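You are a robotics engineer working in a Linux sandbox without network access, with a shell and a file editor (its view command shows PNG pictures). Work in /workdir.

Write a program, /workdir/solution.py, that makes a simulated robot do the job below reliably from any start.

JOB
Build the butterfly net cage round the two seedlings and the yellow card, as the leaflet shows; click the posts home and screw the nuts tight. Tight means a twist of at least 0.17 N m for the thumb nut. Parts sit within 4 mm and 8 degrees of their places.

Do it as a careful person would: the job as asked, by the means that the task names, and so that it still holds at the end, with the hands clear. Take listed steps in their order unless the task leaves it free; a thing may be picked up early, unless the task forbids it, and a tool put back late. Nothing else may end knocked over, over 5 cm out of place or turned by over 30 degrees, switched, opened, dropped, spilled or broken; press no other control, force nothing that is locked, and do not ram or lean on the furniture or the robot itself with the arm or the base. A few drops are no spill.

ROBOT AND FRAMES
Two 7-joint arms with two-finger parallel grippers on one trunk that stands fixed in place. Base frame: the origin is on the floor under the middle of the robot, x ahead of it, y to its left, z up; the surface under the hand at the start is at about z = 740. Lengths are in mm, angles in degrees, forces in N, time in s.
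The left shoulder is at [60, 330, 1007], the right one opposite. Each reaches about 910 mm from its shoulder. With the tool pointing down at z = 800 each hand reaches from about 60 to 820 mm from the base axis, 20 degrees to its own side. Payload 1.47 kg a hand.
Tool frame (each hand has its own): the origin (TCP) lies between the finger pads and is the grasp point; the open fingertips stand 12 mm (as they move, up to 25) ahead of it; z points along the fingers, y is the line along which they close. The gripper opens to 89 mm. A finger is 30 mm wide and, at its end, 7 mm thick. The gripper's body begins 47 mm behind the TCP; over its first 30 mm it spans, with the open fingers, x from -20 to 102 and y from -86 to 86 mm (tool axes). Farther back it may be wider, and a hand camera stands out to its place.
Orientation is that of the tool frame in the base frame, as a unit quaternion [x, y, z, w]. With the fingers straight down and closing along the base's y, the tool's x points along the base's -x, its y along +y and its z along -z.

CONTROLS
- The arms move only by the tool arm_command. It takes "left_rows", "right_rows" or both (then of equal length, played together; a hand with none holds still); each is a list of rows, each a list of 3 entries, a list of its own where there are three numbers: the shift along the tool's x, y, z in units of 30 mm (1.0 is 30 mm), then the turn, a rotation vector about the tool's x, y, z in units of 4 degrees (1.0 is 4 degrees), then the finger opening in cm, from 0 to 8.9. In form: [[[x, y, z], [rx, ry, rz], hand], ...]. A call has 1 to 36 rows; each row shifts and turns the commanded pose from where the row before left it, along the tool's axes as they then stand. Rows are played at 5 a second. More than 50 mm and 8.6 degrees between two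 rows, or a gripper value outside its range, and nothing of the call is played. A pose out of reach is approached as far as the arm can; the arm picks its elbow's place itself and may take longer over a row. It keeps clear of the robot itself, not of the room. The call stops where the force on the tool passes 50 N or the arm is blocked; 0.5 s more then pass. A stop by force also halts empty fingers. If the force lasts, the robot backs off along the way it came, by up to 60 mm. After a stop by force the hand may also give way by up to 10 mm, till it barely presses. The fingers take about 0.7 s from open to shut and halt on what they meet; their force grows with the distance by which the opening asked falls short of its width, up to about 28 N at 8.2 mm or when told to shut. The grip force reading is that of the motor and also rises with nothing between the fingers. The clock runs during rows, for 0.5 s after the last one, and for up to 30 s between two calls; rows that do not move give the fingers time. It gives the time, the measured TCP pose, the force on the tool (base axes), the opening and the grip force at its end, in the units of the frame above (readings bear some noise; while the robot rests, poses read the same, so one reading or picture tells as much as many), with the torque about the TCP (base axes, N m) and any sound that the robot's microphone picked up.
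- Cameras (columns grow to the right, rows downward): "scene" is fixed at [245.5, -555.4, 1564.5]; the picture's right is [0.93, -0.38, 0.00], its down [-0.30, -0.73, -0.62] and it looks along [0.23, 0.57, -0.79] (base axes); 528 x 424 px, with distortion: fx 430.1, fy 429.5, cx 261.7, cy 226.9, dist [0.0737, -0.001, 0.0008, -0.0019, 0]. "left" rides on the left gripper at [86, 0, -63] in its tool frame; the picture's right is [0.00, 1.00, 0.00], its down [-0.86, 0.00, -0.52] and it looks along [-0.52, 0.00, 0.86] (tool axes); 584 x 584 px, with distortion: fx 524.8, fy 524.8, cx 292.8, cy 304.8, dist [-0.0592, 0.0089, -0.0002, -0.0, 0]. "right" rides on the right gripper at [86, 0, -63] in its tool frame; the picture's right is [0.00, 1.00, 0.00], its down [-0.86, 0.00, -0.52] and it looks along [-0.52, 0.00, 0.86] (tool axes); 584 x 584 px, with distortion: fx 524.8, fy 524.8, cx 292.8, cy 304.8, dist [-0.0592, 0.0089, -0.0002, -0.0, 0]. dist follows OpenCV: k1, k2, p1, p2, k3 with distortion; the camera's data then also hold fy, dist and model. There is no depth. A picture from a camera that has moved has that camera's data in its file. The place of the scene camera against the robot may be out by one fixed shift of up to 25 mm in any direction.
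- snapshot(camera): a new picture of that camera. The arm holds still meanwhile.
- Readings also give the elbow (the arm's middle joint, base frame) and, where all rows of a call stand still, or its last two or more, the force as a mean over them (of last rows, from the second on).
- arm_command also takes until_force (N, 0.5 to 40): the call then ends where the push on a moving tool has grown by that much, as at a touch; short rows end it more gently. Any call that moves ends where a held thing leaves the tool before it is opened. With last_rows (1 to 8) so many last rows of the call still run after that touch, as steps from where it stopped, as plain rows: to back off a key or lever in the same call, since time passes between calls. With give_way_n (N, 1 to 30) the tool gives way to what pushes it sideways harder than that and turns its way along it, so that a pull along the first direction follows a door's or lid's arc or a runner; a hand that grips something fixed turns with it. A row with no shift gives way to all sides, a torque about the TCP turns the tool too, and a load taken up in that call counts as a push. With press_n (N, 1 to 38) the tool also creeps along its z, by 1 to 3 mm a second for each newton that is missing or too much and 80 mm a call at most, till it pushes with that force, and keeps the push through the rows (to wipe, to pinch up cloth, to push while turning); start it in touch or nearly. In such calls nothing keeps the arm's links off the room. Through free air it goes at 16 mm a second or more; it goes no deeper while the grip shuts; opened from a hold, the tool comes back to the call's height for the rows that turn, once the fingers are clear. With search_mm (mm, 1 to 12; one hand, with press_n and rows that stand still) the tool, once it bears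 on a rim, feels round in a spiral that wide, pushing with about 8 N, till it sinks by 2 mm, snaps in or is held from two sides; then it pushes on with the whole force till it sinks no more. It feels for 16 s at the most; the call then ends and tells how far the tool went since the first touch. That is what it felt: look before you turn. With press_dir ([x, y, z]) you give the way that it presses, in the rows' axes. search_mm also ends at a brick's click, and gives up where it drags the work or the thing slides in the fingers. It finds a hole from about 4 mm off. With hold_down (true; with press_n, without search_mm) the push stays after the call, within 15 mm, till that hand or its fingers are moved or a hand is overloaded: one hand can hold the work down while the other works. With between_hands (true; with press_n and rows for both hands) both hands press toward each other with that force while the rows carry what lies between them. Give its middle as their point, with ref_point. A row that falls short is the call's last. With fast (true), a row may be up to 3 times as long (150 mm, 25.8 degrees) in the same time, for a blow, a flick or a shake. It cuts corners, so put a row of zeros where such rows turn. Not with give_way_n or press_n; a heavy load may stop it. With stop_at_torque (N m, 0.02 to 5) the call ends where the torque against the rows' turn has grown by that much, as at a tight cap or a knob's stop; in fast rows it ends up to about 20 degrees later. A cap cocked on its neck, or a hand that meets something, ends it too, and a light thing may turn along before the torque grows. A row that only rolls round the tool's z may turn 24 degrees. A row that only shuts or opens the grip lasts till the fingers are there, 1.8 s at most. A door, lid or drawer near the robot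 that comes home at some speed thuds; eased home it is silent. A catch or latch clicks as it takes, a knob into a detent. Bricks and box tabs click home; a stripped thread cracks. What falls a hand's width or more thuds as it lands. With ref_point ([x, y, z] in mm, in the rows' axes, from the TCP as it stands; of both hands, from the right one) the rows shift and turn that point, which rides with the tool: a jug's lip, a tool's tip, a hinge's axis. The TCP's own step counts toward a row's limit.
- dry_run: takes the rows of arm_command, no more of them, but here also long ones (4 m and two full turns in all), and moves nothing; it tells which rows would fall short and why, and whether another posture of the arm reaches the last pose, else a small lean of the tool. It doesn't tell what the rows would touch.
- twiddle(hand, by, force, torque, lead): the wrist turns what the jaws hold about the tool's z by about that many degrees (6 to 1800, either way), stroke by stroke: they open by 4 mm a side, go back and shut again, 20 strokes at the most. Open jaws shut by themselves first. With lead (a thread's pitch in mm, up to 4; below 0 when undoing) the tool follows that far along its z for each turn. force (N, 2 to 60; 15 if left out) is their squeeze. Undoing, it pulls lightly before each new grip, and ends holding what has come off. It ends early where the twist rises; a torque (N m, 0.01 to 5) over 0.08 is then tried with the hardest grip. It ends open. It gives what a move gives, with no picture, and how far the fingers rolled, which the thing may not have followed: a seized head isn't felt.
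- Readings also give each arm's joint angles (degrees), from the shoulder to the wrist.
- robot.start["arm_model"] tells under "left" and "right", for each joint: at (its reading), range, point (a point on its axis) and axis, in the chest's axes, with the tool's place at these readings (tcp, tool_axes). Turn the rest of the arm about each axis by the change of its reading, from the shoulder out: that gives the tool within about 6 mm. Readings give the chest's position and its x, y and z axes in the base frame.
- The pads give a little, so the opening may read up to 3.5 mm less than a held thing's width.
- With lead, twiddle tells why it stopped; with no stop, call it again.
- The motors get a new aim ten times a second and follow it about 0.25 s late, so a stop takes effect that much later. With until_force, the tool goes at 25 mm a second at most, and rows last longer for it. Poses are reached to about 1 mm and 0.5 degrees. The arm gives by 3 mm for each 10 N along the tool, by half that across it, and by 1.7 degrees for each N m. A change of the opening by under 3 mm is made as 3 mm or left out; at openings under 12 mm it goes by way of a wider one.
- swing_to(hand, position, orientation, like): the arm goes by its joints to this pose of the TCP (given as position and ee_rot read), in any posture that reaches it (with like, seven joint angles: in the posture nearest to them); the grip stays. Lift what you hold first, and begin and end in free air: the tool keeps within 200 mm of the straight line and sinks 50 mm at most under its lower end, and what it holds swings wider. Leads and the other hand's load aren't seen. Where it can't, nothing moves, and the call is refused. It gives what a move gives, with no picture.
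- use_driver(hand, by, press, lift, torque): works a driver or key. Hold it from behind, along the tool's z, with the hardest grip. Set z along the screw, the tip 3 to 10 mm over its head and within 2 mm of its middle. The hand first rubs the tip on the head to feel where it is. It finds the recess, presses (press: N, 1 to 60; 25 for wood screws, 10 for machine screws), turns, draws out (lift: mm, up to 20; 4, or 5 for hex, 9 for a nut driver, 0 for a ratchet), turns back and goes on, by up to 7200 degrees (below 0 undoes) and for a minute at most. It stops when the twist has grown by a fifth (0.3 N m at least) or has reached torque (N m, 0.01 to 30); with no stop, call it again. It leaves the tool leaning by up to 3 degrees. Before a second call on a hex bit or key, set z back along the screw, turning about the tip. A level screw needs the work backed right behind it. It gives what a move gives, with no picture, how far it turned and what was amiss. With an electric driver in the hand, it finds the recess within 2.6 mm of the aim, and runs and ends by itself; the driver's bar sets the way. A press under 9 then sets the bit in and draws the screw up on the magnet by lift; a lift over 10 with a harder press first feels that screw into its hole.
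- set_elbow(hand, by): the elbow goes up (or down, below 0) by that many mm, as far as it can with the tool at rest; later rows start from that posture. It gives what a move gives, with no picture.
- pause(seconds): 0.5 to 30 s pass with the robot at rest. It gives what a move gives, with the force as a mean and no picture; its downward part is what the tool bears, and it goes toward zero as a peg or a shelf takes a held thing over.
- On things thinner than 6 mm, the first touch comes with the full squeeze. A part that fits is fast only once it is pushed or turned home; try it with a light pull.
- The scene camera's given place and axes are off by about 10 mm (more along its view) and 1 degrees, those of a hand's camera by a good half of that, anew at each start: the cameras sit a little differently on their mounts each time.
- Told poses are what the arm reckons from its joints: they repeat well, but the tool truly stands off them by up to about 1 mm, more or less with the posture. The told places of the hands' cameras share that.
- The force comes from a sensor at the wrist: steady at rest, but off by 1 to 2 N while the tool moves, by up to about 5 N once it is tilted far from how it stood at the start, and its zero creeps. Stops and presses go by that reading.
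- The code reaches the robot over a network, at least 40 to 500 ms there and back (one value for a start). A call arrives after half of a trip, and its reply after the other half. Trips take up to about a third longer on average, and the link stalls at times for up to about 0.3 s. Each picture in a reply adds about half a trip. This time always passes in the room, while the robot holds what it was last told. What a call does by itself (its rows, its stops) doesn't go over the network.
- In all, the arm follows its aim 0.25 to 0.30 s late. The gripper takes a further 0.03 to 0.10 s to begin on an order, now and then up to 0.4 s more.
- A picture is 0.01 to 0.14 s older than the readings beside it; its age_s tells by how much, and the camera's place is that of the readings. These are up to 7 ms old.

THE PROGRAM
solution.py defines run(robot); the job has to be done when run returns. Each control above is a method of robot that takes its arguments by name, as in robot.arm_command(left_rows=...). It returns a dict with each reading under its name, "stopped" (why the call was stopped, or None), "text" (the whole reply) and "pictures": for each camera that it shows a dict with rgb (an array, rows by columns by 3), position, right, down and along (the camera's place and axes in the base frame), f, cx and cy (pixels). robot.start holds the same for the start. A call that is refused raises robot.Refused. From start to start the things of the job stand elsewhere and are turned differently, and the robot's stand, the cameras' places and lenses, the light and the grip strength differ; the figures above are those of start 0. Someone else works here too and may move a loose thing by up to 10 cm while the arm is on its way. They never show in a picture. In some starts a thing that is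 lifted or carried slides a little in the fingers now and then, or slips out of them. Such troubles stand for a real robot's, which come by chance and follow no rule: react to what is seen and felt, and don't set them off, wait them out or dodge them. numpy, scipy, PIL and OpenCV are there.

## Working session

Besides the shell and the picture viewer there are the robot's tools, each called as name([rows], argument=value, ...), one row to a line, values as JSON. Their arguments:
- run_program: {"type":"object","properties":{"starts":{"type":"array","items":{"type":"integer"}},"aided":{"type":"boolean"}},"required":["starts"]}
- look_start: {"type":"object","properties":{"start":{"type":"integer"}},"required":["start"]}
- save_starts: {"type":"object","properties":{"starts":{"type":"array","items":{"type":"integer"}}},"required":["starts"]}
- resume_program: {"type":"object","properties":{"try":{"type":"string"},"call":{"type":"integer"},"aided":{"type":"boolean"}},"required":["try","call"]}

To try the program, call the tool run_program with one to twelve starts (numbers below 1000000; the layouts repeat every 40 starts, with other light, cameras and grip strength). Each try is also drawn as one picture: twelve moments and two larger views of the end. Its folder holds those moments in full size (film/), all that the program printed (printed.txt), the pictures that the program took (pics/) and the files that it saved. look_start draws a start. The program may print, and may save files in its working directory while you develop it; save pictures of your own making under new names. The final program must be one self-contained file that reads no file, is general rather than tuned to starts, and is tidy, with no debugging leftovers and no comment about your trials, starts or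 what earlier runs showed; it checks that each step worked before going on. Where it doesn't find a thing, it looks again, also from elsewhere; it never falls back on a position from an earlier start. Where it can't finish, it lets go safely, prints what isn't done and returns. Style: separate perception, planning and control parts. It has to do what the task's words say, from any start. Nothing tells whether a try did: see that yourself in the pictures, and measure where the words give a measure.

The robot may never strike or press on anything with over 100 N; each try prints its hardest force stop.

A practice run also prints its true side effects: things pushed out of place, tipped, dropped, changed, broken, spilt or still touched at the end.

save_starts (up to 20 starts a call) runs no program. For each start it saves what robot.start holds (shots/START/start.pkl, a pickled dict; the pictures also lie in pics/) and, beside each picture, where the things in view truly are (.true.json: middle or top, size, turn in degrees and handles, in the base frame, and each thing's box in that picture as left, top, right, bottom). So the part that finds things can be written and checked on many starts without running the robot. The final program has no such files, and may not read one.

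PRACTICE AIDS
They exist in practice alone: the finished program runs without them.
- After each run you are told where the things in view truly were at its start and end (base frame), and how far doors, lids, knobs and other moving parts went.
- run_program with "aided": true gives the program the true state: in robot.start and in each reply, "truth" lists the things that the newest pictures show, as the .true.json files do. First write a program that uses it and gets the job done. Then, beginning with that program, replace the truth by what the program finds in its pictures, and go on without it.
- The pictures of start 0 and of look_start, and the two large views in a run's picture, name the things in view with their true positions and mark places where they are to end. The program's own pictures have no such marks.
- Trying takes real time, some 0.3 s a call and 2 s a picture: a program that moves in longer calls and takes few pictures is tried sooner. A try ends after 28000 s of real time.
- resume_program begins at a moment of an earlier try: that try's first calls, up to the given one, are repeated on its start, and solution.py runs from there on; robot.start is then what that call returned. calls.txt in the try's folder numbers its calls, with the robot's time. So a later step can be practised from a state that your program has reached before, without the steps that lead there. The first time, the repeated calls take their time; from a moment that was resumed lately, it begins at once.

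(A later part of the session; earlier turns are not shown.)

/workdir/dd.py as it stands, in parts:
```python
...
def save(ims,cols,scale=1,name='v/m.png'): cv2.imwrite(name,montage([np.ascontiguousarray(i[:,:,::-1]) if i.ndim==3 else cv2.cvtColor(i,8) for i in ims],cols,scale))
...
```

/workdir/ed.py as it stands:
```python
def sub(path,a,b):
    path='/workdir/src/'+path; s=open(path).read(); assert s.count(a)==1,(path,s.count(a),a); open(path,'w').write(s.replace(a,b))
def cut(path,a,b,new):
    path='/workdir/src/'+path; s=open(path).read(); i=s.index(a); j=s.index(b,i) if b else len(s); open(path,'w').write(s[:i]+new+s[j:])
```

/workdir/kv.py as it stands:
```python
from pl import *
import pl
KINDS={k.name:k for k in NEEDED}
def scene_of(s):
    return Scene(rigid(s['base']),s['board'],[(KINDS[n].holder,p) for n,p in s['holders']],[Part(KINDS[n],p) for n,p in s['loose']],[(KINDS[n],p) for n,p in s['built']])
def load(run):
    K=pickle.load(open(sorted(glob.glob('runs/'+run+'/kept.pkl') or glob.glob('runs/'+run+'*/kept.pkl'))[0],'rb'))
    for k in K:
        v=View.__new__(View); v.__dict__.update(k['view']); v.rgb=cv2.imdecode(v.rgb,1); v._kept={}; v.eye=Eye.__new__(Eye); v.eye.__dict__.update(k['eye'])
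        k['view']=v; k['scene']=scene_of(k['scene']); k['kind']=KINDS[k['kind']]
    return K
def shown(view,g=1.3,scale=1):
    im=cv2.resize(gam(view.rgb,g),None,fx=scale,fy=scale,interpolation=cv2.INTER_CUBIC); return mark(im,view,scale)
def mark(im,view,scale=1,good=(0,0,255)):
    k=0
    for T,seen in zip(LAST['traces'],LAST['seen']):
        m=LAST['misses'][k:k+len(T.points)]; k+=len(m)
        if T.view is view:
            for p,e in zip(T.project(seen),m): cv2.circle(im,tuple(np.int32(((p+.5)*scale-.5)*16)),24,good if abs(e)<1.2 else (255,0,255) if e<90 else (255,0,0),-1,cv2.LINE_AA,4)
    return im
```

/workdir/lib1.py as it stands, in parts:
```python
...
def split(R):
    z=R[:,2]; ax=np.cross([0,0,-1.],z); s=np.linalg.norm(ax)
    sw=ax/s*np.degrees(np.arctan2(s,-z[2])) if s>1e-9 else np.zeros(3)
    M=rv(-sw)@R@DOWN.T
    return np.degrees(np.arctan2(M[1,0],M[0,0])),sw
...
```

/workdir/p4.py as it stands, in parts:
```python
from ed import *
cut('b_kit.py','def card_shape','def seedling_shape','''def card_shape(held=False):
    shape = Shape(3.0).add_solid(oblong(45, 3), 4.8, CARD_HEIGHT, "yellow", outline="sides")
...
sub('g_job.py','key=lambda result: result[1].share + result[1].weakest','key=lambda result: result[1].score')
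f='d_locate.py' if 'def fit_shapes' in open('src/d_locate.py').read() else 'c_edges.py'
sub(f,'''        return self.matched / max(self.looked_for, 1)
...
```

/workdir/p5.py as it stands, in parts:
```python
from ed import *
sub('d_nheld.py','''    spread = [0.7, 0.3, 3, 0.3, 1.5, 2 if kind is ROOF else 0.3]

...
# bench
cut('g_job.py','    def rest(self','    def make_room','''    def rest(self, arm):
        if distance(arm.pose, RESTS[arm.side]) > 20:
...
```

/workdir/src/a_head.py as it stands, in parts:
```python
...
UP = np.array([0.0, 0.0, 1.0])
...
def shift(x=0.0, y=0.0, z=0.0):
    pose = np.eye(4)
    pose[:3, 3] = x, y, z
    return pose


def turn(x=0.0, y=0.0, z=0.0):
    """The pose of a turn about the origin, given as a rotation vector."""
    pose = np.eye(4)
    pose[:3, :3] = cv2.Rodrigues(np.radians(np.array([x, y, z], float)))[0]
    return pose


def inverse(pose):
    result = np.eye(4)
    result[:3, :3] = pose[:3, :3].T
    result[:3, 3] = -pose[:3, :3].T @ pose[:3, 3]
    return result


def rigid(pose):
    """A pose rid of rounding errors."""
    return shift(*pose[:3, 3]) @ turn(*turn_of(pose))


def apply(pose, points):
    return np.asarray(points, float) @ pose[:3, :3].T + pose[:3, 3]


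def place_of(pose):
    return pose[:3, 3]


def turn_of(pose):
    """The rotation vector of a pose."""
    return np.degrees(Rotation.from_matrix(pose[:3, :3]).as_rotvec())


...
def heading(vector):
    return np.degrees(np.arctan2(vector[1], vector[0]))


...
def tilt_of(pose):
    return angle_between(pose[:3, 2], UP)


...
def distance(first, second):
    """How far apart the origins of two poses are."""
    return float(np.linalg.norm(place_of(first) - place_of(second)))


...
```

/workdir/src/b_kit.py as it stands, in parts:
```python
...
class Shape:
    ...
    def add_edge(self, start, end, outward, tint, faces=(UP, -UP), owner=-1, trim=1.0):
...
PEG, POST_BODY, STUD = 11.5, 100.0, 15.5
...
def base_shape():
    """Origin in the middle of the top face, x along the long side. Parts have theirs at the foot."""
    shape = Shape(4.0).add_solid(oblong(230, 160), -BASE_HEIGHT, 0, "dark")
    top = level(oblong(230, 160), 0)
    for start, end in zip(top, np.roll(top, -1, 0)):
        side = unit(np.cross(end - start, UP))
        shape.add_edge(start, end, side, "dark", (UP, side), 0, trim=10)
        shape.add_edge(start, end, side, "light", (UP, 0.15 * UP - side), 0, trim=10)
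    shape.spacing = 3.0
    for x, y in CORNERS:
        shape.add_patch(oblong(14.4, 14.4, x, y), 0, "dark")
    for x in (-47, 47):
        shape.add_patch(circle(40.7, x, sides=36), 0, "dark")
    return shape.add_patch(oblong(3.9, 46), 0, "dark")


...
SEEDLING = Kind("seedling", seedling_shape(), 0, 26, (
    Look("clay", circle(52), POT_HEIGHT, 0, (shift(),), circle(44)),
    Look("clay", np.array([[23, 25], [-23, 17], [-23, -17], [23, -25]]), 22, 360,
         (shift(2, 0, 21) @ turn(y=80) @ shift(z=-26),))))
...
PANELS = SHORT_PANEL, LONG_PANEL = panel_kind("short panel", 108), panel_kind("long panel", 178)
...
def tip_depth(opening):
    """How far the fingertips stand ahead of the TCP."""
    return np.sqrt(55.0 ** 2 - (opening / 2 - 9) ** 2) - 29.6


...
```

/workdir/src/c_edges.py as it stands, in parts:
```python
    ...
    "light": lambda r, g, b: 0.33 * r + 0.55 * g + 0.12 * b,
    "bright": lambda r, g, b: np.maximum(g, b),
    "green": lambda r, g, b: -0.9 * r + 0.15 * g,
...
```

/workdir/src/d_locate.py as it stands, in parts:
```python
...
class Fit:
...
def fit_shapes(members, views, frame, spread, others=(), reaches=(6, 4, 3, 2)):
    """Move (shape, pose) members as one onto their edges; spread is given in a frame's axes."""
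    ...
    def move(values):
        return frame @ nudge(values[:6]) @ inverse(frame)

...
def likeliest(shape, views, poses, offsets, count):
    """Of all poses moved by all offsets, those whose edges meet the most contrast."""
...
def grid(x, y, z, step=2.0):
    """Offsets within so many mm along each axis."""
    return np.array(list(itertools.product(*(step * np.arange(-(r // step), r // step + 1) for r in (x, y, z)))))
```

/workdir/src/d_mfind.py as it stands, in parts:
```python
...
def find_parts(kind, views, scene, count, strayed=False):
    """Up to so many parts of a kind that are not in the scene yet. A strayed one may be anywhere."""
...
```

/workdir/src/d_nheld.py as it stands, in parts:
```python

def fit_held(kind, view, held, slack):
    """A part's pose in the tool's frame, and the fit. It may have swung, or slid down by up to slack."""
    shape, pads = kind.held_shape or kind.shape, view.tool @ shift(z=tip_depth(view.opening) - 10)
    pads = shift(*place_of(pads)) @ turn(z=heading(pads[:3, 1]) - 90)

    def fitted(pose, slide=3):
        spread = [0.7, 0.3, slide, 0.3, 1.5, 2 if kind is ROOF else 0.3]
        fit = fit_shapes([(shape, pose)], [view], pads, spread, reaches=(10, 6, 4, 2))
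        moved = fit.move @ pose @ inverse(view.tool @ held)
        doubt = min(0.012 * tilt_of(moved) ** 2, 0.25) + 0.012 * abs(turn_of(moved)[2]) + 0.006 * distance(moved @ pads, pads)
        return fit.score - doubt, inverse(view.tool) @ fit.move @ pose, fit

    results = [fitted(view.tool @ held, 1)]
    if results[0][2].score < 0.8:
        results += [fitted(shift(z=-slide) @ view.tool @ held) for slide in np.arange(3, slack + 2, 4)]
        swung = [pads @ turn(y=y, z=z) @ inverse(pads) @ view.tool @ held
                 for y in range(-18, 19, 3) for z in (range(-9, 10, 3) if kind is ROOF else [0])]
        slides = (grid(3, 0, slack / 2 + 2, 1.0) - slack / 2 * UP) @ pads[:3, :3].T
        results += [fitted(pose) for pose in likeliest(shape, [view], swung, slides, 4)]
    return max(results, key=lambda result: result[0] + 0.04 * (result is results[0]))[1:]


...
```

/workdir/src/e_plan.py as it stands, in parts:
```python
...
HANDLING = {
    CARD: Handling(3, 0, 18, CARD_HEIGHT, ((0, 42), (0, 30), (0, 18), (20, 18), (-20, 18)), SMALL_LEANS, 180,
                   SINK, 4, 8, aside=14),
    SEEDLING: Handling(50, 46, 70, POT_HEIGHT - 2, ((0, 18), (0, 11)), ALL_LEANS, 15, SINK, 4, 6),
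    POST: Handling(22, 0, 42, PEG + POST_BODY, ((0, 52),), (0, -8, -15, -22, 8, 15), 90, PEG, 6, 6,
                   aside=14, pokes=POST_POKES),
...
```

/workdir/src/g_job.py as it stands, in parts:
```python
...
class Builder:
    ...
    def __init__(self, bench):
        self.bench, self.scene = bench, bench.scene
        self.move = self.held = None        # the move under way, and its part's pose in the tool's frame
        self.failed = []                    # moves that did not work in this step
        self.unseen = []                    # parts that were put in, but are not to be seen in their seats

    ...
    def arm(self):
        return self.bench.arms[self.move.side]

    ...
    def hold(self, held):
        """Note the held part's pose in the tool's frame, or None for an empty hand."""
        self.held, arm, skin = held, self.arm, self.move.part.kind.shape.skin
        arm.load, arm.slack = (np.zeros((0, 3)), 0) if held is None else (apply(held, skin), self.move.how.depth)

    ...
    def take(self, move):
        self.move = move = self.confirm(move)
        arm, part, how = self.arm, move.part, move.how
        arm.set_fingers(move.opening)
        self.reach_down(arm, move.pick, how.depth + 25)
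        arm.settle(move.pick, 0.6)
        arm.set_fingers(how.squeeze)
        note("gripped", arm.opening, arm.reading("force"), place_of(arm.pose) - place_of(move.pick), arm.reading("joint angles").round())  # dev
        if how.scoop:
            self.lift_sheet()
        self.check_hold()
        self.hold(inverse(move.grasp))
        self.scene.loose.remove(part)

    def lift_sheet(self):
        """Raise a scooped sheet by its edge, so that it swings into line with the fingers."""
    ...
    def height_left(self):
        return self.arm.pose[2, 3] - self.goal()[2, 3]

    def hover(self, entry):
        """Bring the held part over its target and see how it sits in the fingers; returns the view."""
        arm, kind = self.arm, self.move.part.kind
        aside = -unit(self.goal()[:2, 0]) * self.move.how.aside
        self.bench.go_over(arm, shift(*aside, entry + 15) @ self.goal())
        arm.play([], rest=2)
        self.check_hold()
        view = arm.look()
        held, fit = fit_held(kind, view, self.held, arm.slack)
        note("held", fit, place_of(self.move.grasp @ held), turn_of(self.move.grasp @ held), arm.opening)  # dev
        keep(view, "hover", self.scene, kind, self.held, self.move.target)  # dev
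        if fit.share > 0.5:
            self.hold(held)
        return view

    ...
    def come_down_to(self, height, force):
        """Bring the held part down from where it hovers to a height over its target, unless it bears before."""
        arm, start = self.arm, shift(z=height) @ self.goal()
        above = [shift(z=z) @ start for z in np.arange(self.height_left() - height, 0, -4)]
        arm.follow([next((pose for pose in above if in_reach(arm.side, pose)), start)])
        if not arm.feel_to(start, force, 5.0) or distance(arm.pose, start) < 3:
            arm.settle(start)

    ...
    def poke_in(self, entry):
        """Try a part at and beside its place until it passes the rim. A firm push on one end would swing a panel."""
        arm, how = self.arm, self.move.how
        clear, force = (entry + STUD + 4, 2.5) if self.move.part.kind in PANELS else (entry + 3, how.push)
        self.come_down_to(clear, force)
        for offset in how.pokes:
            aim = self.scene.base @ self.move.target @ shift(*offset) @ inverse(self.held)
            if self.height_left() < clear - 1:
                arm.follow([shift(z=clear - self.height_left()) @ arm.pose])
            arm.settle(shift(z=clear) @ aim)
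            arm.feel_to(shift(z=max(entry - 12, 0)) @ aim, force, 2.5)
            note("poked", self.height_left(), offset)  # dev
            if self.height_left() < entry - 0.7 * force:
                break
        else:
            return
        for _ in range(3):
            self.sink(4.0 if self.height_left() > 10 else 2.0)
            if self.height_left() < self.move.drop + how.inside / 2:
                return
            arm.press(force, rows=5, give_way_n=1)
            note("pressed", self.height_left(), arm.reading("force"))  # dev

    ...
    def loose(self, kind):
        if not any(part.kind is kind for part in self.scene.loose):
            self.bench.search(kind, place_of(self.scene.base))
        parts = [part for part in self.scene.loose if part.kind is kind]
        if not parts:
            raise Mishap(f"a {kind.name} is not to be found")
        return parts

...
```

```bash
cd /workdir && python3 - <<'E'
from ed import *
sub('c_edges.py','''    "bright": lambda''','''    "wood": lambda r, g, b: 2.5 * (r - g) / (r + g + 0.1),
    "bright": lambda''')
sub('b_kit.py','''shape.add_edge(start, end, side, "dark", (UP, side), 0, trim=10)''','''shape.add_edge(start, end, side, "wood", (UP, side), 0, trim=10)''')
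E
cat > t62.py <<'E'
import glob,re
for f in sorted(glob.glob('runs/049_*/log.txt')+glob.glob('runs/053_*/log.txt')+glob.glob('runs/041_*/log.txt')):
    kind=None; out=[]
    for l in open(f):
        w=l.split()
        if len(w)<3: continue
        if w[2]=='take':
            if out and 'panel' in kind: print(f[5:17],kind,' '.join(out)[:170])
            kind=' '.join(w[3:6]); out=[]
        elif w[2] in('poked','lowered','pressed'): out.append(w[2][:2]+':'+w[3][:-1])
        elif w[2]=='held' and out: out.append('|')
E
python3 t62.py > o.txt; wc -l o.txt; grep -cE "(left|right) po:8[78]\.[0-9] lo:-?[0-9]\.[0-9]$" o.txt;  grep -vE "(left|right) po:8[78]\.[0-9] lo:-?[0-9]\.[0-9]$" o.txt
```

```text
122 o.txt
47
041_start161 short panel left po:93.9 lo:14.7
041_start161 short panel right po:88.2 lo:14.9
041_start165 short panel left po:87.6 lo:14.5
041_start165 short panel right po:87.7 lo:15.9
041_start170 short panel right po:88.2 lo:15.2
041_start170 short panel right po:87.6 lo:12.4
041_start170 long panel right po:88.9 lo:10.2
041_start170 long panel right po:86.5 lo:2.2
041_start173 short panel right po:87.9 lo:13.7
041_start173 short panel right po:89.1 lo:12.7
041_start173 long panel right po:87.4 lo:7.1 pr:6.2 lo:5.1 pr:5.1 lo:5.1 pr:5.1 pr:5.0
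041_start176 short panel left po:87.0 lo:14.7
041_start176 short panel right po:93.4 lo:13.1
041_start176 long panel right po:87.0 lo:4.0 pr:4.0
041_start177 short panel right po:87.4 lo:13.3
041_start177 short panel right po:87.0 lo:14.9
041_start191 short panel left po:94.4 lo:14.5
041_start191 short panel right po:88.2 lo:13.8
041_start192 short panel right po:87.7 lo:13.5
041_start192 short panel right po:87.8 lo:13.6
041_start196 short panel right po:88.3 lo:14.0
041_start196 short panel right po:87.3 lo:16.2
041_start196 long panel right po:86.6 lo:1.1
041_start198 short panel right po:87.8 lo:13.3
041_start198 short panel right po:87.9 lo:14.2
041_start198 long panel right po:97.0 lo:18.1 pr:15.4 lo:1.6
049_start240 short panel right po:87.3 lo:13.6
049_start240 short panel right po:87.6 lo:13.3
049_start241 short panel left po:87.4 lo:16.4
049_start241 short panel right po:94.0 lo:14.8
049_start242 short panel right po:87.6 lo:13.3
049_start242 short panel right po:88.6 lo:14.8
049_start243 short panel left po:87.9 lo:14.8
049_start243 short panel right po:88.7 lo:15.6
049_start243 long panel right po:89.0 lo:3.7
049_start244 short panel right po:88.0 lo:14.0
049_start244 short panel right po:114.2 po:114.6 po:108.7 po:114.6 po:114.4 po:115.0 po:93.4 lo:62.9 pr:63.1 lo:17.2
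049_start245 short panel left po:86.7 lo:16.2
049_start245 short panel left po:87.8 lo:14.9
049_start246 short panel right po:88.5 lo:13.9
049_start246 short panel right po:87.6 lo:13.6
049_start246 long panel right po:86.8 lo:-0.0
049_start247 short panel right po:89.0 lo:12.9
049_start247 short panel right po:88.4 lo:14.0
049_start247 long panel right po:89.0 lo:-2.0
049_start248 short panel left po:87.6 lo:13.3
049_start248 short panel left po:88.2 lo:14.1
049_start248 long panel right po:86.7 lo:-0.7
049_start249 short panel right po:87.3 lo:13.7
049_start249 short panel left po:107.4 po:107.3 po:107.8 po:107.3 po:107.3 po:101.6 po:107.6 po:87.3 lo:62.0 pr:59.8 lo:53.2 pr:48.8 lo:39.6 pr:36.3 | po:91.6 lo:91.6 pr:91.4 lo:91.5 pr:91.4 lo:90.6 p
049_start250 short panel left po:88.1 lo:14.9
049_start250 short panel right po:87.3 lo:12.9
049_start250 long panel right po:111.7 po:115.5 po:108.7 po:97.1 lo:5.4 pr:5.1 lo:3.7
049_start251 short panel right po:99.1 po:99.2 po:98.8 po:98.8 po:87.1 lo:14.6
049_start251 short panel right po:87.8 lo:13.2
053_start260 short panel left po:87.7 lo:14.9
053_start260 short panel right po:88.0 lo:13.8
053_start262 short panel right po:87.6 lo:13.6
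053_start262 short panel right po:88.6 lo:14.1
053_start267 short panel left po:87.7 lo:13.6
053_start267 short panel left po:87.5 lo:14.4
053_start281 short panel left po:88.3 lo:15.3
053_start281 short panel right po:88.0 lo:15.1
053_start281 long panel left po:87.8 lo:14.5
053_start283 short panel left po:88.4 lo:15.0
053_start283 short panel left po:88.6 lo:13.9
053_start285 short panel left po:88.3 lo:15.1
053_start285 short panel right po:86.6 lo:16.5
053_start285 long panel right po:88.2 lo:14.1
053_start290 short panel left po:88.4 lo:13.3
053_start290 short panel right po:88.5 lo:13.7
053_start291 short panel right po:100.4 po:100.4 po:98.9 po:98.0 lo:96.9 pr:93.7 lo:90.2 pr:87.0 lo:84.3 pr:82.6 | po:92.9 lo:76.9 pr:76.1 lo:74.3 pr:74.1 lo:74.0 pr:74.2 | po:87.8 lo:68.7 pr:68.7 lo:6
053_start291 short panel right po:100.0 po:101.2 po:99.1 po:100.4 po:98.7 po:101.8 po:98.3 po:101.4 po:112.5 | po:97.6 lo:97.4 pr:97.3 lo:96.2 pr:95.8 lo:93.9 pr:91.7 | po:104.4 po:103.7 po:103.1 po:89
053_start299 short panel left po:87.2 lo:14.8
053_start299 short panel right po:88.4 lo:14.1
```

```bash
cd /workdir && cat > t63.py <<'E'
from kv import *
K=load('053_start291')
k=[k for k in K if k['call']==477][0]; v=k['view']; kind=k['kind']; shape=kind.held_shape
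tool472=np.array([[0.931, -0.001, 0.365, 670.8], [-0.003, -1.0, 0.004, 81.7], [0.365, -0.004, -0.931, 939.1], [0.0, 0.0, 0.0, 1.0]]); tool472=rigid(tool472)
held0=k['held']; p0=tool472@held0; print('nominal centre',apply(p0,[0,0,49.5]), p0[:3,:3].round(2))
pads=v.tool@shift(z=tip_depth(v.opening)-10); pads=shift(*place_of(pads))@turn(z=heading(pads[:3,1])-90)
ims=[]
res=[]
for y in range(-27,28,3):
    sw=[pads@turn(y=y)@inverse(pads)@v.tool@held0]
    slides=(grid(10,0,20,1.0)-5*UP)@pads[:3,:3].T
    pose=likeliest(shape,[v],sw,slides,1)[0]
    fit=fit_shapes([(shape,pose)],[v],pads,[0.7,0.3,3,0.3,1.5,0.3],reaches=(10,6,4,2)); pose=fit.move@pose
    h=inverse(v.tool)@pose; p=tool472@h
    print(y,'%.2f %.2f %d'%(fit.share,fit.weakest,fit.matched),apply(p,[0,0,49.5]),turn_of(p@inverse(p0)))
    if y in(-3,3,18,21,-18,-21): ims.append(shown(v,1.3,2)[350:1168,480:800])
save(ims,6)
E
python3 t63.py
```

```text
nominal centre [666.25  81.89 900.  ] [[ 1.    0.    0.01]
 [-0.    1.   -0.  ]
 [-0.01  0.    1.  ]]
-27 0.80 0.74 24 [650.29  81.84 912.41] [ 0.01 26.61 -0.03]
-24 0.75 0.55 25 [660.88  81.87 907.29] [-0.01 23.6  -0.06]
-21 0.86 0.78 24 [653.23  81.78 907.61] [ 0.05 20.77  0.05]
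-18 0.90 0.80 25 [654.99  81.8  906.3 ] [ 0.05 17.92  0.09]
-15 0.86 0.78 24 [656.45  81.73 902.7 ] [ 0.08 15.29  0.14]
-12 0.85 0.77 22 [658.46  81.78 900.69] [ 0.06 12.33  0.1 ]
-9 0.85 0.77 22 [660.73  81.82 898.26] [0.04 9.16 0.04]
-6 0.81 0.74 21 [663.56  81.93 899.86] [-0.01  6.06 -0.02]
-3 0.78 0.69 20 [665.83  81.93 896.67] [-0.    3.08 -0.04]
0 0.74 0.65 19 [668.06  81.89 892.99] [ 0.02  0.19 -0.03]
3 0.80 0.67 19 [670.45  81.89 889.35] [ 0.02 -2.75 -0.04]
6 0.49 0.33 14 [668.75  81.94 891.71] [-0.01 -5.84 -0.1 ]
9 0.41 0.20 11 [665.44  81.92 892.84] [-0.03 -7.93 -0.05]
12 0.36 0.20 9 [663.64  81.94 891.71] [ -0.05 -10.72  -0.04]
15 0.32 0.20 8 [661.89  81.97 889.92] [ -0.04 -13.64  -0.04]
18 0.23 0.07 6 [668.5   81.94 889.49] [ -0.08 -18.03  -0.08]
21 0.21 0.07 5 [670.84  81.96 887.86] [ -0.05 -21.02  -0.09]
24 0.21 0.07 5 [678.21  81.97 885.38] [ -0.05 -24.02  -0.12]
27 0.20 0.07 5 [678.58  81.98 884.22] [ -0.06 -26.99  -0.12]
```

View /workdir/v/m.png

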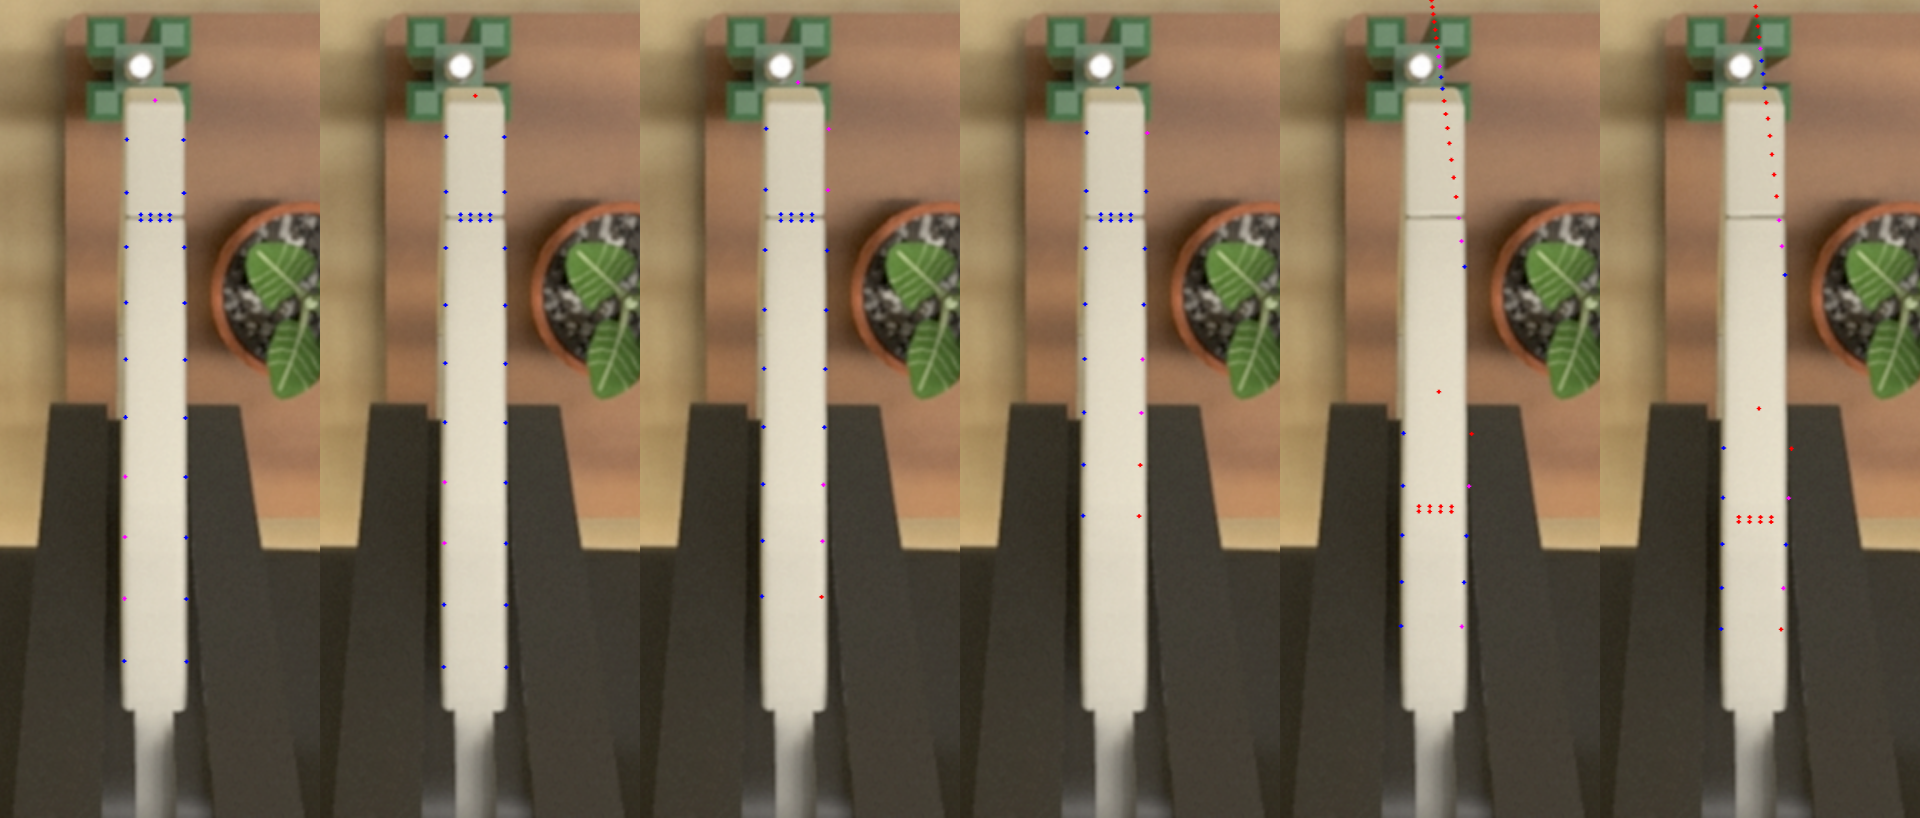

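```bash
cd /workdir && python3 - <<'E'
from ed import *
sub('d_nheld.py','''def fit_held(kind, view, held, slack):
    """A part's pose in the tool's frame, and the fit. It may have swung, or slid down by up to slack."""
''','''def fit_held(kind, view, held, slack, pushed=False):
    """A part's pose in the tool's frame, and the fit.

    It may have slid down by up to slack, or swung. After a push on one of its ends, a swing is likely.
    """
''')
sub('d_nheld.py','''        doubt = min(0.012 * tilt_of(moved) ** 2, 0.25) + 0.012 * abs(turn_of(moved)[2]) + 0.006 * distance(moved @ pads, pads)
''','''        doubt = min(0.012 * tilt_of(moved) ** 2, 0.02 if pushed else 0.25)
        doubt += 0.012 * abs(turn_of(moved)[2]) + 0.006 * distance(moved @ pads, pads)
''')
sub('d_nheld.py','''    results = [fitted(view.tool @ held, 1)]
''','''    results, slack = [fitted(view.tool @ held, 1)], 0 if pushed else slack
''')
sub('d_nheld.py','''for y in range(-18, 19, 3) for z''','''for y in range(-24, 25, 3) for z''')
sub('d_nheld.py','''slides = (grid(3, 0, slack / 2 + 2, 1.0)''','''slides = (grid(4, 0, slack / 2 + 4, 1.0)''')
sub('g_job.py','''        self.failed = []                    # moves that did not work in this step
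''','''        self.pushed = False                 # whether one end of that part has met something
        self.failed = []                    # moves that did not work in this step
''')
sub('g_job.py','''        self.hold(inverse(move.grasp))
        self.scene.loose.remove(part)
''','''        self.hold(inverse(move.grasp))
        self.pushed = False
        self.scene.loose.remove(part)
''')
sub('g_job.py','''fit_held(kind, view, self.held, arm.slack)''','''fit_held(kind, view, self.held, arm.slack, self.pushed)''')
sub('g_job.py','''        clear, force = (entry + STUD + 4, 2.5) if self.move.part.kind in PANELS else (entry + 3, how.push)
        self.come_down_to(clear, force)
''','''        self.pushed = self.move.part.kind in PANELS
        clear, force = (entry + STUD + 4, 2.5) if self.pushed else (entry + 3, how.push)
        self.come_down_to(clear, force)
''')
sub('g_job.py','''            if self.height_left() < entry - 0.7 * force:''','''            if self.height_left() < entry - 4.2:''')
E
cat > t64.py <<'E'
from kv import *
for run in ('053_start291','049_start249','049_start244'):
  K=load(run); prev=None
  for k in K:
    if k['tag']=='hover' and k['kind'] in PANELS:
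        again=prev is not None and prev['tag']=='hover' and prev['kind'] is k['kind']
        if again:
            v=k['view']
            for p in (False,True):
                h,f=fit_held(k['kind'],v,first,36,p); d=inverse(first)@h
                print(run,k['call'],p,'%.2f %.2f'%(f.share,f.weakest),apply(d,[0,0,49.5])-[0,0,49.5],turn_of(d))
        else: first=k['held']
    prev=k
E
python3 t64.py
```

```text
053_start291 477 False 1.00 0.88 [-9.28 -0.01  6.17] [-0.   15.21  0.08]
053_start291 477 True 1.00 0.88 [-9.28 -0.01  6.17] [-0.   15.21  0.08]
053_start291 491 False 0.89 0.79 [-7.11  0.01  1.31] [-0.   11.74 -0.06]
053_start291 491 True 0.89 0.79 [-7.11  0.01  1.31] [-0.   11.74 -0.06]
053_start291 515 False 0.83 0.76 [-11.39   0.04   6.81] [-0.02 17.74  0.02]
053_start291 515 True 0.83 0.76 [-11.39   0.04   6.81] [-0.02 17.74  0.02]
053_start291 641 False 0.92 0.80 [-0.17  0.02 -0.11] [-0.01  0.01  0.04]
053_start291 641 True 0.92 0.80 [-0.17  0.02 -0.11] [-0.01  0.01  0.04]
053_start291 665 False 0.96 0.81 [-0.   -0.08 -4.27] [ 0.01  0.72 -0.02]
053_start291 665 True 1.00 0.88 [-12.68   0.04   6.52] [-0.01 17.47 -0.28]
053_start291 707 False 0.74 0.65 [ 1.48  0.06 -5.37] [-0.03  0.46  0.13]
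053_start291 707 True 0.78 0.69 [-10.33   0.01  -2.32] [ 0.03 15.01 -0.1 ]
053_start291 840 False 0.96 0.81 [-0.03 -0.01 -0.41] [ 0.   -2.63 -0.  ]
053_start291 840 True 0.96 0.81 [-0.03 -0.01 -0.41] [ 0.   -2.63 -0.  ]
053_start291 855 False 0.86 0.73 [ -1.14  -0.03 -15.96] [-0.   -0.53  0.02]
053_start291 855 True 1.00 0.88 [10.99 -0.02  4.21] [  0.   -18.03   0.02]
053_start291 879 False 0.96 0.81 [13.51  0.01 -0.6 ] [  0.25 -20.8   -0.25]
053_start291 879 True 0.96 0.81 [13.28  0.    2.04] [  0.26 -20.94  -0.29]
049_start249 607 False 1.00 0.88 [  0.17   0.08 -13.7 ] [-0.   -2.79 -0.03]
049_start249 607 True 0.90 0.80 [-4.24 -0.04 -7.2 ] [0.03 0.76 0.01]
049_start249 631 False 0.96 0.80 [ -0.09   0.05 -11.89] [-0.01 -2.84 -0.02]
049_start249 631 True 0.89 0.79 [8.43 0.   0.35] [ -0.   -14.77  -0.04]
```

```bash
cd /workdir && python3 - <<'E'
from ed import *
sub('d_nheld.py','''    results, slack = [fitted(view.tool @ held, 1)], 0 if pushed else slack
''','''    results = [fitted(view.tool @ held, 1)]
''')
sub('d_nheld.py','''        slides = (grid(4, 0, slack / 2 + 4, 1.0) - slack / 2 * UP) @ pads[:3, :3].T
''','''        sunk = 0 if pushed else slack / 2
        slides = (grid(4, 0, sunk + 4, 1.0) - sunk * UP) @ pads[:3, :3].T
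''')
E
python3 t64.py | grep True; grep -n "take short\|held\|poked\|lowered\|pressed\|MISHAP\|seated" runs/049_start249/log.txt | sed -n '38,80p' | cut -c1-150
```

```text
053_start291 477 True 1.00 0.88 [-9.28 -0.01  6.17] [-0.   15.21  0.08]
053_start291 491 True 0.89 0.79 [-7.11  0.01  1.31] [-0.   11.74 -0.06]
053_start291 515 True 0.83 0.76 [-11.39   0.04   6.81] [-0.02 17.74  0.02]
053_start291 641 True 0.92 0.80 [-0.17  0.02 -0.11] [-0.01  0.01  0.04]
053_start291 665 True 1.00 0.88 [-12.68   0.04   6.52] [-0.01 17.47 -0.28]
053_start291 707 True 0.78 0.69 [-10.33   0.01  -2.32] [ 0.03 15.01 -0.1 ]
053_start291 840 True 0.96 0.81 [-0.03 -0.01 -0.41] [ 0.   -2.63 -0.  ]
053_start291 855 True 1.00 0.88 [10.99 -0.02  4.21] [  0.   -18.03   0.02]
053_start291 879 True 0.96 0.81 [13.28  0.    2.04] [  0.26 -20.94  -0.29]
049_start249 607 True 0.90 0.80 [-4.24 -0.04 -7.2 ] [0.03 0.76 0.01]
049_start249 631 True 0.89 0.79 [8.43 0.   0.35] [ -0.   -14.77  -0.04]
124:#582 t946 poked 101.65 5 0
125:#589 t955 poked 107.65 -5 0
126:#596 t966 poked 87.35 8 0
127:#597 t969 lowered 62.05 [ 0.4  1.  -3.7] [-7.5 -0.3 62. ]
128:#598 t970 pressed 59.85 [1.9 1.6 1.7]
129:#599 t972 lowered 53.25 [-0.4  1.5 -3. ] [-7.5  0.1 53.2]
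130:#600 t974 pressed 48.85 [ 2.4  1.  -0.3]
131:#601 t975 lowered 39.65 [ 0.2  1.6 -2.9] [-8.1  1.1 39.6]
132:#602 t977 pressed 36.35 [ 2.2  0.  -0.1]
133:#607 t982 held [0.95 0.82/27] [ -2.6   0.1 -17.9] [-0.   0.4 -0. ] 3.90
135:#620 t1002 poked 91.66 0 0
136:#621 t1003 lowered 91.66 [-0.8  0.3 -0.3] [-0.  -0.7 91.7]
137:#622 t1005 pressed 91.46 [-2.1  0.4  3.3]
138:#623 t1007 lowered 91.56 [-0.4  0.6 -0.5] [-0.1 -0.8 91.6]
139:#624 t1008 pressed 91.46 [-1.5  1.1  3.5]
140:#625 t1010 lowered 90.66 [-0.3  0.4 -1.1] [-0.4  0.4 90.7]
141:#626 t1012 pressed 85.96 [-0.6  0.5 -1.2]
142:#631 t1016 held [0.95 0.83/27] [ -4.6   0.1 -17.9] [-0.   1.5 -0.1] 3.90
144:#634 t1024 poked 87.21 0 0
145:#635 t1029 lowered 16.61 [-0.2  0.5 -1.2] [ 0.1  0.5 16.6]
147:#643 t1038 seated short panel [1.00 0.90/56] [-0.1 -0.1 -0.5] [ 0.1  0.3 -0.2]
151:#668 t1086 held [0.97 0.81/32] [ 0.6 -0.   0.2] [ 0.  -0.4 -0. ] 3.60
153:#673 t1097 poked 87.30 0 0
154:#674 t1102 lowered 0.60 [-2.4 -0.4  4.3] [1.1 0.1 0.6]
156:#682 t1112 seated long panel [1.00 0.91/92] [-0.2 -0.2  0.5] [ 0.3 -0.4  0. ]
160:#705 t1150 held [0.93 0.84/35] [-0.3  0.   0.4] [ 0.   0.4 -0.1] 3.60
162:#708 t1158 poked 87.89 0 0
163:#709 t1163 lowered 0.19 [-0.6 -0.2  0.5] [0.5 1.  0.2]
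165:#717 t1173 seated long panel [0.98 0.90/82] [ 0.1 -0.   0.6] [ 0.1  0.2 -0.1]
170:#751 t1225 held [0.80 0.60/48] [0.1 0.7 0.5] [ 0.1  0.1 -0.2] 24.70
171:#759 t1238 lowered 1.96 [-0.1  0.1  0.3] [ 0.3 -0.3  2. ]
173:#767 t1248 seated roof [0.98 0.95/292] [ 0.  -0.   0.1] [0.1 0.  0. ]
177:#788 t1307 held [0.61 0.57/19] [-0.3  0.   0.1] [0. 0. 0.] 24.40
179:#796 t1319 lowered 9.09 [-0.7  0.9 -0.1] [0.1 0.4 9.1]
182:#805 t1346 seated thumb nut [0.83 0.60/37] [1.  1.1 3.2] [-0.3  0.1  0. ]
203:#942 t1619 held [0.62 0.54/19] [-0.2 -0.1  0.2] [-0.  -0.7 -0. ] 23.90
205:#950 t1632 lowered 3.91 [0.  0.4 0. ] [0.1 0.6 3.9]
206:#951 t1634 pressed 3.91 [-0.7  1.4  6.3]
208:#959 t1643 seated thumb nut [0.87 0.74/39] [0.2 1.5 3.3] [-0.4  0.1  0. ]
228:#1065 t1872 held [0.67 0.62/20] [-0.5  0.   0.2] [ 0.  -0.2  0. ] 23.90
230:#1073 t1884 lowered 9.84 [-0.4  0.6  0.2] [-0.  -0.7  9.8]
231:#1074 t1887    reply arm_command None stopped in row 2 (left hand): it sank and bears again, or is held from two sides; the commanded pose is now 
233:#1075 t1890 pressed 4.04 [-0.1  0.7  6.5]
```

```bash
cd /workdir && python3 - <<'E'
from ed import *
sub('d_nheld.py','''        sunk = 0 if pushed else slack / 2
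        slides = (grid(4, 0, sunk + 4, 1.0) - sunk * UP) @ pads[:3, :3].T
        results += [fitted(pose) for pose in likeliest(shape, [view], swung, slides, 4)]
''','''        for sunk in (0, slack / 2):
            slides = (grid(4, 0, sunk + 4, 1.0) - sunk * UP) @ pads[:3, :3].T
            results += [fitted(pose) for pose in likeliest(shape, [view], swung, slides, 4)]
''')
E
python3 t64.py | grep True
cat > t65.py <<'E'
from kv import *
import time
n=0;t=time.time()
for run in sorted(glob.glob('runs/053_*')+glob.glob('runs/049_*'))[int(sys.argv[1])::2]:
  K=load(run[5:]); prev=None
  for k in K:
    if k['tag']=='hover' and not (prev is not None and prev['tag']=='hover' and prev['kind'] is k['kind']):
        h,f=fit_held(k['kind'],k['view'],k['held'],HANDLING[k['kind']].depth); d=inverse(k['held'])@h; n+=1
        m=np.array([0,0,0.]); e=np.linalg.norm(apply(d,m)-m)
        if e>1.5 or np.linalg.norm(turn_of(d))>1.5: print(run[5:],k['call'],k['kind'].name,'%.2f %.2f'%(f.share,f.weakest),place_of(d),turn_of(d))
    prev=k
print(n,time.time()-t)
E
python3 t65.py 0 & python3 t65.py 1; wait
```

```text
053_start291 477 True 1.00 0.88 [-9.28 -0.01  6.17] [-0.   15.21  0.08]
053_start291 491 True 0.89 0.79 [-7.11  0.01  1.31] [-0.   11.74 -0.06]
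053_start291 515 True 0.83 0.76 [-11.39   0.04   6.81] [-0.02 17.74  0.02]
053_start291 641 True 0.92 0.80 [-0.17  0.02 -0.11] [-0.01  0.01  0.04]
053_start291 665 True 1.00 0.88 [-12.68   0.04   6.52] [-0.01 17.47 -0.28]
053_start291 707 True 0.78 0.69 [-10.33   0.01  -2.32] [ 0.03 15.01 -0.1 ]
053_start291 840 True 0.96 0.81 [-0.03 -0.01 -0.41] [ 0.   -2.63 -0.  ]
053_start291 855 True 1.00 0.88 [10.99 -0.02  4.21] [  0.   -18.03   0.02]
053_start291 879 True 0.96 0.81 [13.28  0.    2.04] [  0.26 -20.94  -0.29]
049_start249 607 True 1.00 0.87 [ 4.82  0.03 -8.2 ] [-0.   -8.82 -0.03]
049_start249 631 True 0.89 0.79 [8.43 0.   0.35] [ -0.   -14.77  -0.04]
049_start240 222 thumb nut 0.76 0.50 [-0.99  0.01 -1.19] [ 0.   -0.15 -0.  ]
049_start240 253 corner post 1.00 0.87 [0.04 2.18 0.22] [ 1.44 -0.01 -0.01]
049_start240 292 corner post 1.00 0.86 [-1.42 -0.04 -3.43] [-0.03  0.43 -0.01]
049_start240 326 corner post 1.00 0.86 [ 0.05  0.06 -2.01] [ 0.2  -0.02 -0.01]
049_start242 223 thumb nut 0.78 0.59 [0.79 0.09 1.27] [ 0.01 -0.68  0.  ]
049_start242 582 roof 0.84 0.64 [-0.66 -1.36  1.32] [-0.86 -0.07 -0.15]
049_start244 255 corner post 1.00 0.84 [0.1  1.63 0.19] [ 1.04 -0.07  0.01]
049_start244 385 corner post 0.96 0.83 [-1.1   0.46 -4.55] [0.22 0.04 0.02]
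049_start244 467 short panel 0.96 0.80 [-0.42 -0.05 -5.22] [0.03 0.31 0.01]
049_start246 219 corner post 1.00 0.87 [0.03 2.18 0.01] [ 1.42 -0.02  0.01]
049_start246 337 corner post 1.00 0.87 [-2.64 -0.14  0.37] [-0.08  1.8  -0.  ]
049_start248 108 yellow card 1.00 0.86 [-0.27 -0.05 -5.85] [-0.03  0.32  0.  ]
049_start248 148 seedling 0.85 0.77 [0.98 0.13 0.57] [ 0.01 -2.42  0.  ]
049_start248 259 corner post 1.00 0.87 [  0.03   0.9  -16.07] [ 0.1  -0.    0.01]
049_start248 456 long panel 0.96 0.86 [  3.51   0.24 -24.05] [ 0.12 -2.89  0.06]
049_start250 338 corner post 0.95 0.81 [ -0.04  -2.85 -30.38] [-1.62  0.04 -0.  ]
049_start250 369 corner post 1.00 0.84 [ 1.49  0.13 -7.51] [ 0.04 -1.04 -0.  ]
049_start250 491 long panel 0.91 0.81 [-1.65  0.01 -0.51] [-0.01  0.95  0.08]
049_start250 1153 thumb nut 0.63 0.59 [-0.27  0.04  0.42] [-0.    2.94  0.02]
053_start260 187 seedling 0.86 0.74 [1.23 0.12 0.08] [ 0.08 -1.56  0.  ]
053_start260 356 corner post 1.00 0.87 [-2.16  0.13 -0.12] [0.04 1.34 0.01]
053_start267 194 seedling 0.49 0.37 [-2.7  -0.98  0.27] [-0.33  1.99 -0.01]
053_start283 181 seedling 0.85 0.73 [1.61 0.09 0.65] [ 0.06 -1.93 -0.01]
053_start283 304 corner post 0.98 0.86 [-1.64  0.32  0.04] [0.16 1.19 0.02]
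053_start283 999 thumb nut 0.79 0.58 [-1.15  0.04 -0.99] [-0.    0.02  0.01]
053_start285 429 short panel 0.99 0.90 [ -2.12   0.06 -13.28] [-0.02  0.67 -0.09]
053_start285 480 short panel 0.97 0.85 [ 2.76  0.09 -1.  ] [ 0.02 -1.19  0.06]
053_start285 515 long panel 0.95 0.50 [1.33 0.1  1.14] [ 0.01 -0.95  0.  ]
173 18.81502604484558
049_start241 143 seedling 0.87 0.76 [0.8  0.22 0.97] [ 0.08 -2.01  0.01]
049_start241 343 corner post 1.00 0.87 [-0.02  1.94  0.25] [1.42 0.03 0.02]
049_start245 329 corner post 1.00 0.87 [-2.01 -0.01 -0.02] [-0.01  1.29  0.01]
049_start247 284 thumb nut 0.81 0.69 [-1.12 -0.02 -2.47] [ 0.    0.08 -0.  ]
049_start247 363 corner post 1.00 0.86 [0.04 2.39 0.11] [ 1.49 -0.02 -0.  ]
049_start247 551 long panel 0.88 0.80 [-1.13  0.08 -2.5 ] [0.14 0.29 0.08]
049_start247 685 thumb nut 0.56 0.49 [0.83 0.06 1.6 ] [0.   0.48 0.  ]
049_start249 388 corner post 1.00 0.87 [0.41 2.51 0.2 ] [ 1.57 -0.18  0.03]
049_start249 546 short panel 0.89 0.79 [ 1.98  0.   -6.19] [-0.   -2.74  0.04]
049_start251 111 yellow card 1.00 0.86 [-0.68  0.03 -2.07] [ 0.06 -0.43  0.01]
049_start251 279 corner post 1.00 0.87 [ 0.66 -0.01 -4.43] [-0.01 -0.67 -0.  ]
049_start251 409 corner post 1.00 0.87 [-2.3  -0.02  0.11] [-0.01  1.4   0.01]
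053_start262 258 corner post 0.98 0.85 [ 0.47  1.43 -0.01] [ 1.   -0.21  0.04]
053_start262 346 corner post 1.00 0.87 [-2.16  0.3   0.1 ] [0.13 1.38 0.01]
053_start262 478 long panel 0.92 0.84 [ 0.36 -0.07 -1.46] [-0.05  0.08 -0.02]
053_start281 248 corner post 1.00 0.86 [-0.1  -0.2  -4.01] [-0.08  0.09  0.  ]
053_start281 379 corner post 1.00 0.87 [-1.53  0.33 -0.03] [0.15 1.01 0.04]
053_start281 609 roof 0.89 0.67 [0.   0.51 2.45] [-0.36 -0.03 -2.74]
053_start290 543 short panel 0.96 0.85 [-1.87 -0.14 -1.76] [-0.2  -0.13  0.16]
053_start290 581 long panel 0.96 0.88 [-1.08  0.07 -4.06] [-0.03  0.51  0.02]
053_start290 876 thumb nut 0.69 0.59 [-0.96  0.01 -2.73] [ 0.   -3.03 -0.01]
053_start299 281 corner post 1.00 0.85 [-0.01  0.58 -3.29] [ 0.3  -0.   -0.01]
053_start299 1063 thumb nut 0.82 0.61 [-1.13 -0.   -1.53] [-0.   -0.02 -0.  ]
167 19.166226387023926
```

```bash
cd /workdir && cat > t66.py <<'E'
from kv import *
K=load('053_start284')
ks=[k for k in K if k['tag']=='round'][-4:]
save([gam(k['view'].rgb,1.3) for k in ks],4)
s=ks[0]['scene']; V=[k['view'] for k in ks]
p=find_parts(SEEDLING,V,s,1,True)[0]; print(p.pose.round(2),p.middle); s.loose.append(p)
pickle.dump(p.pose,open('/tmp/p284.pkl','wb'))
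E
python3 t66.py
```

```text
[[  0.12   0.71   0.69 617.35]
 [ -0.12   0.7   -0.7  158.52]
 [ -0.99   0.     0.17 768.14]
 [  0.     0.     0.     1.  ]] [635.38 140.32 772.6 ]
```

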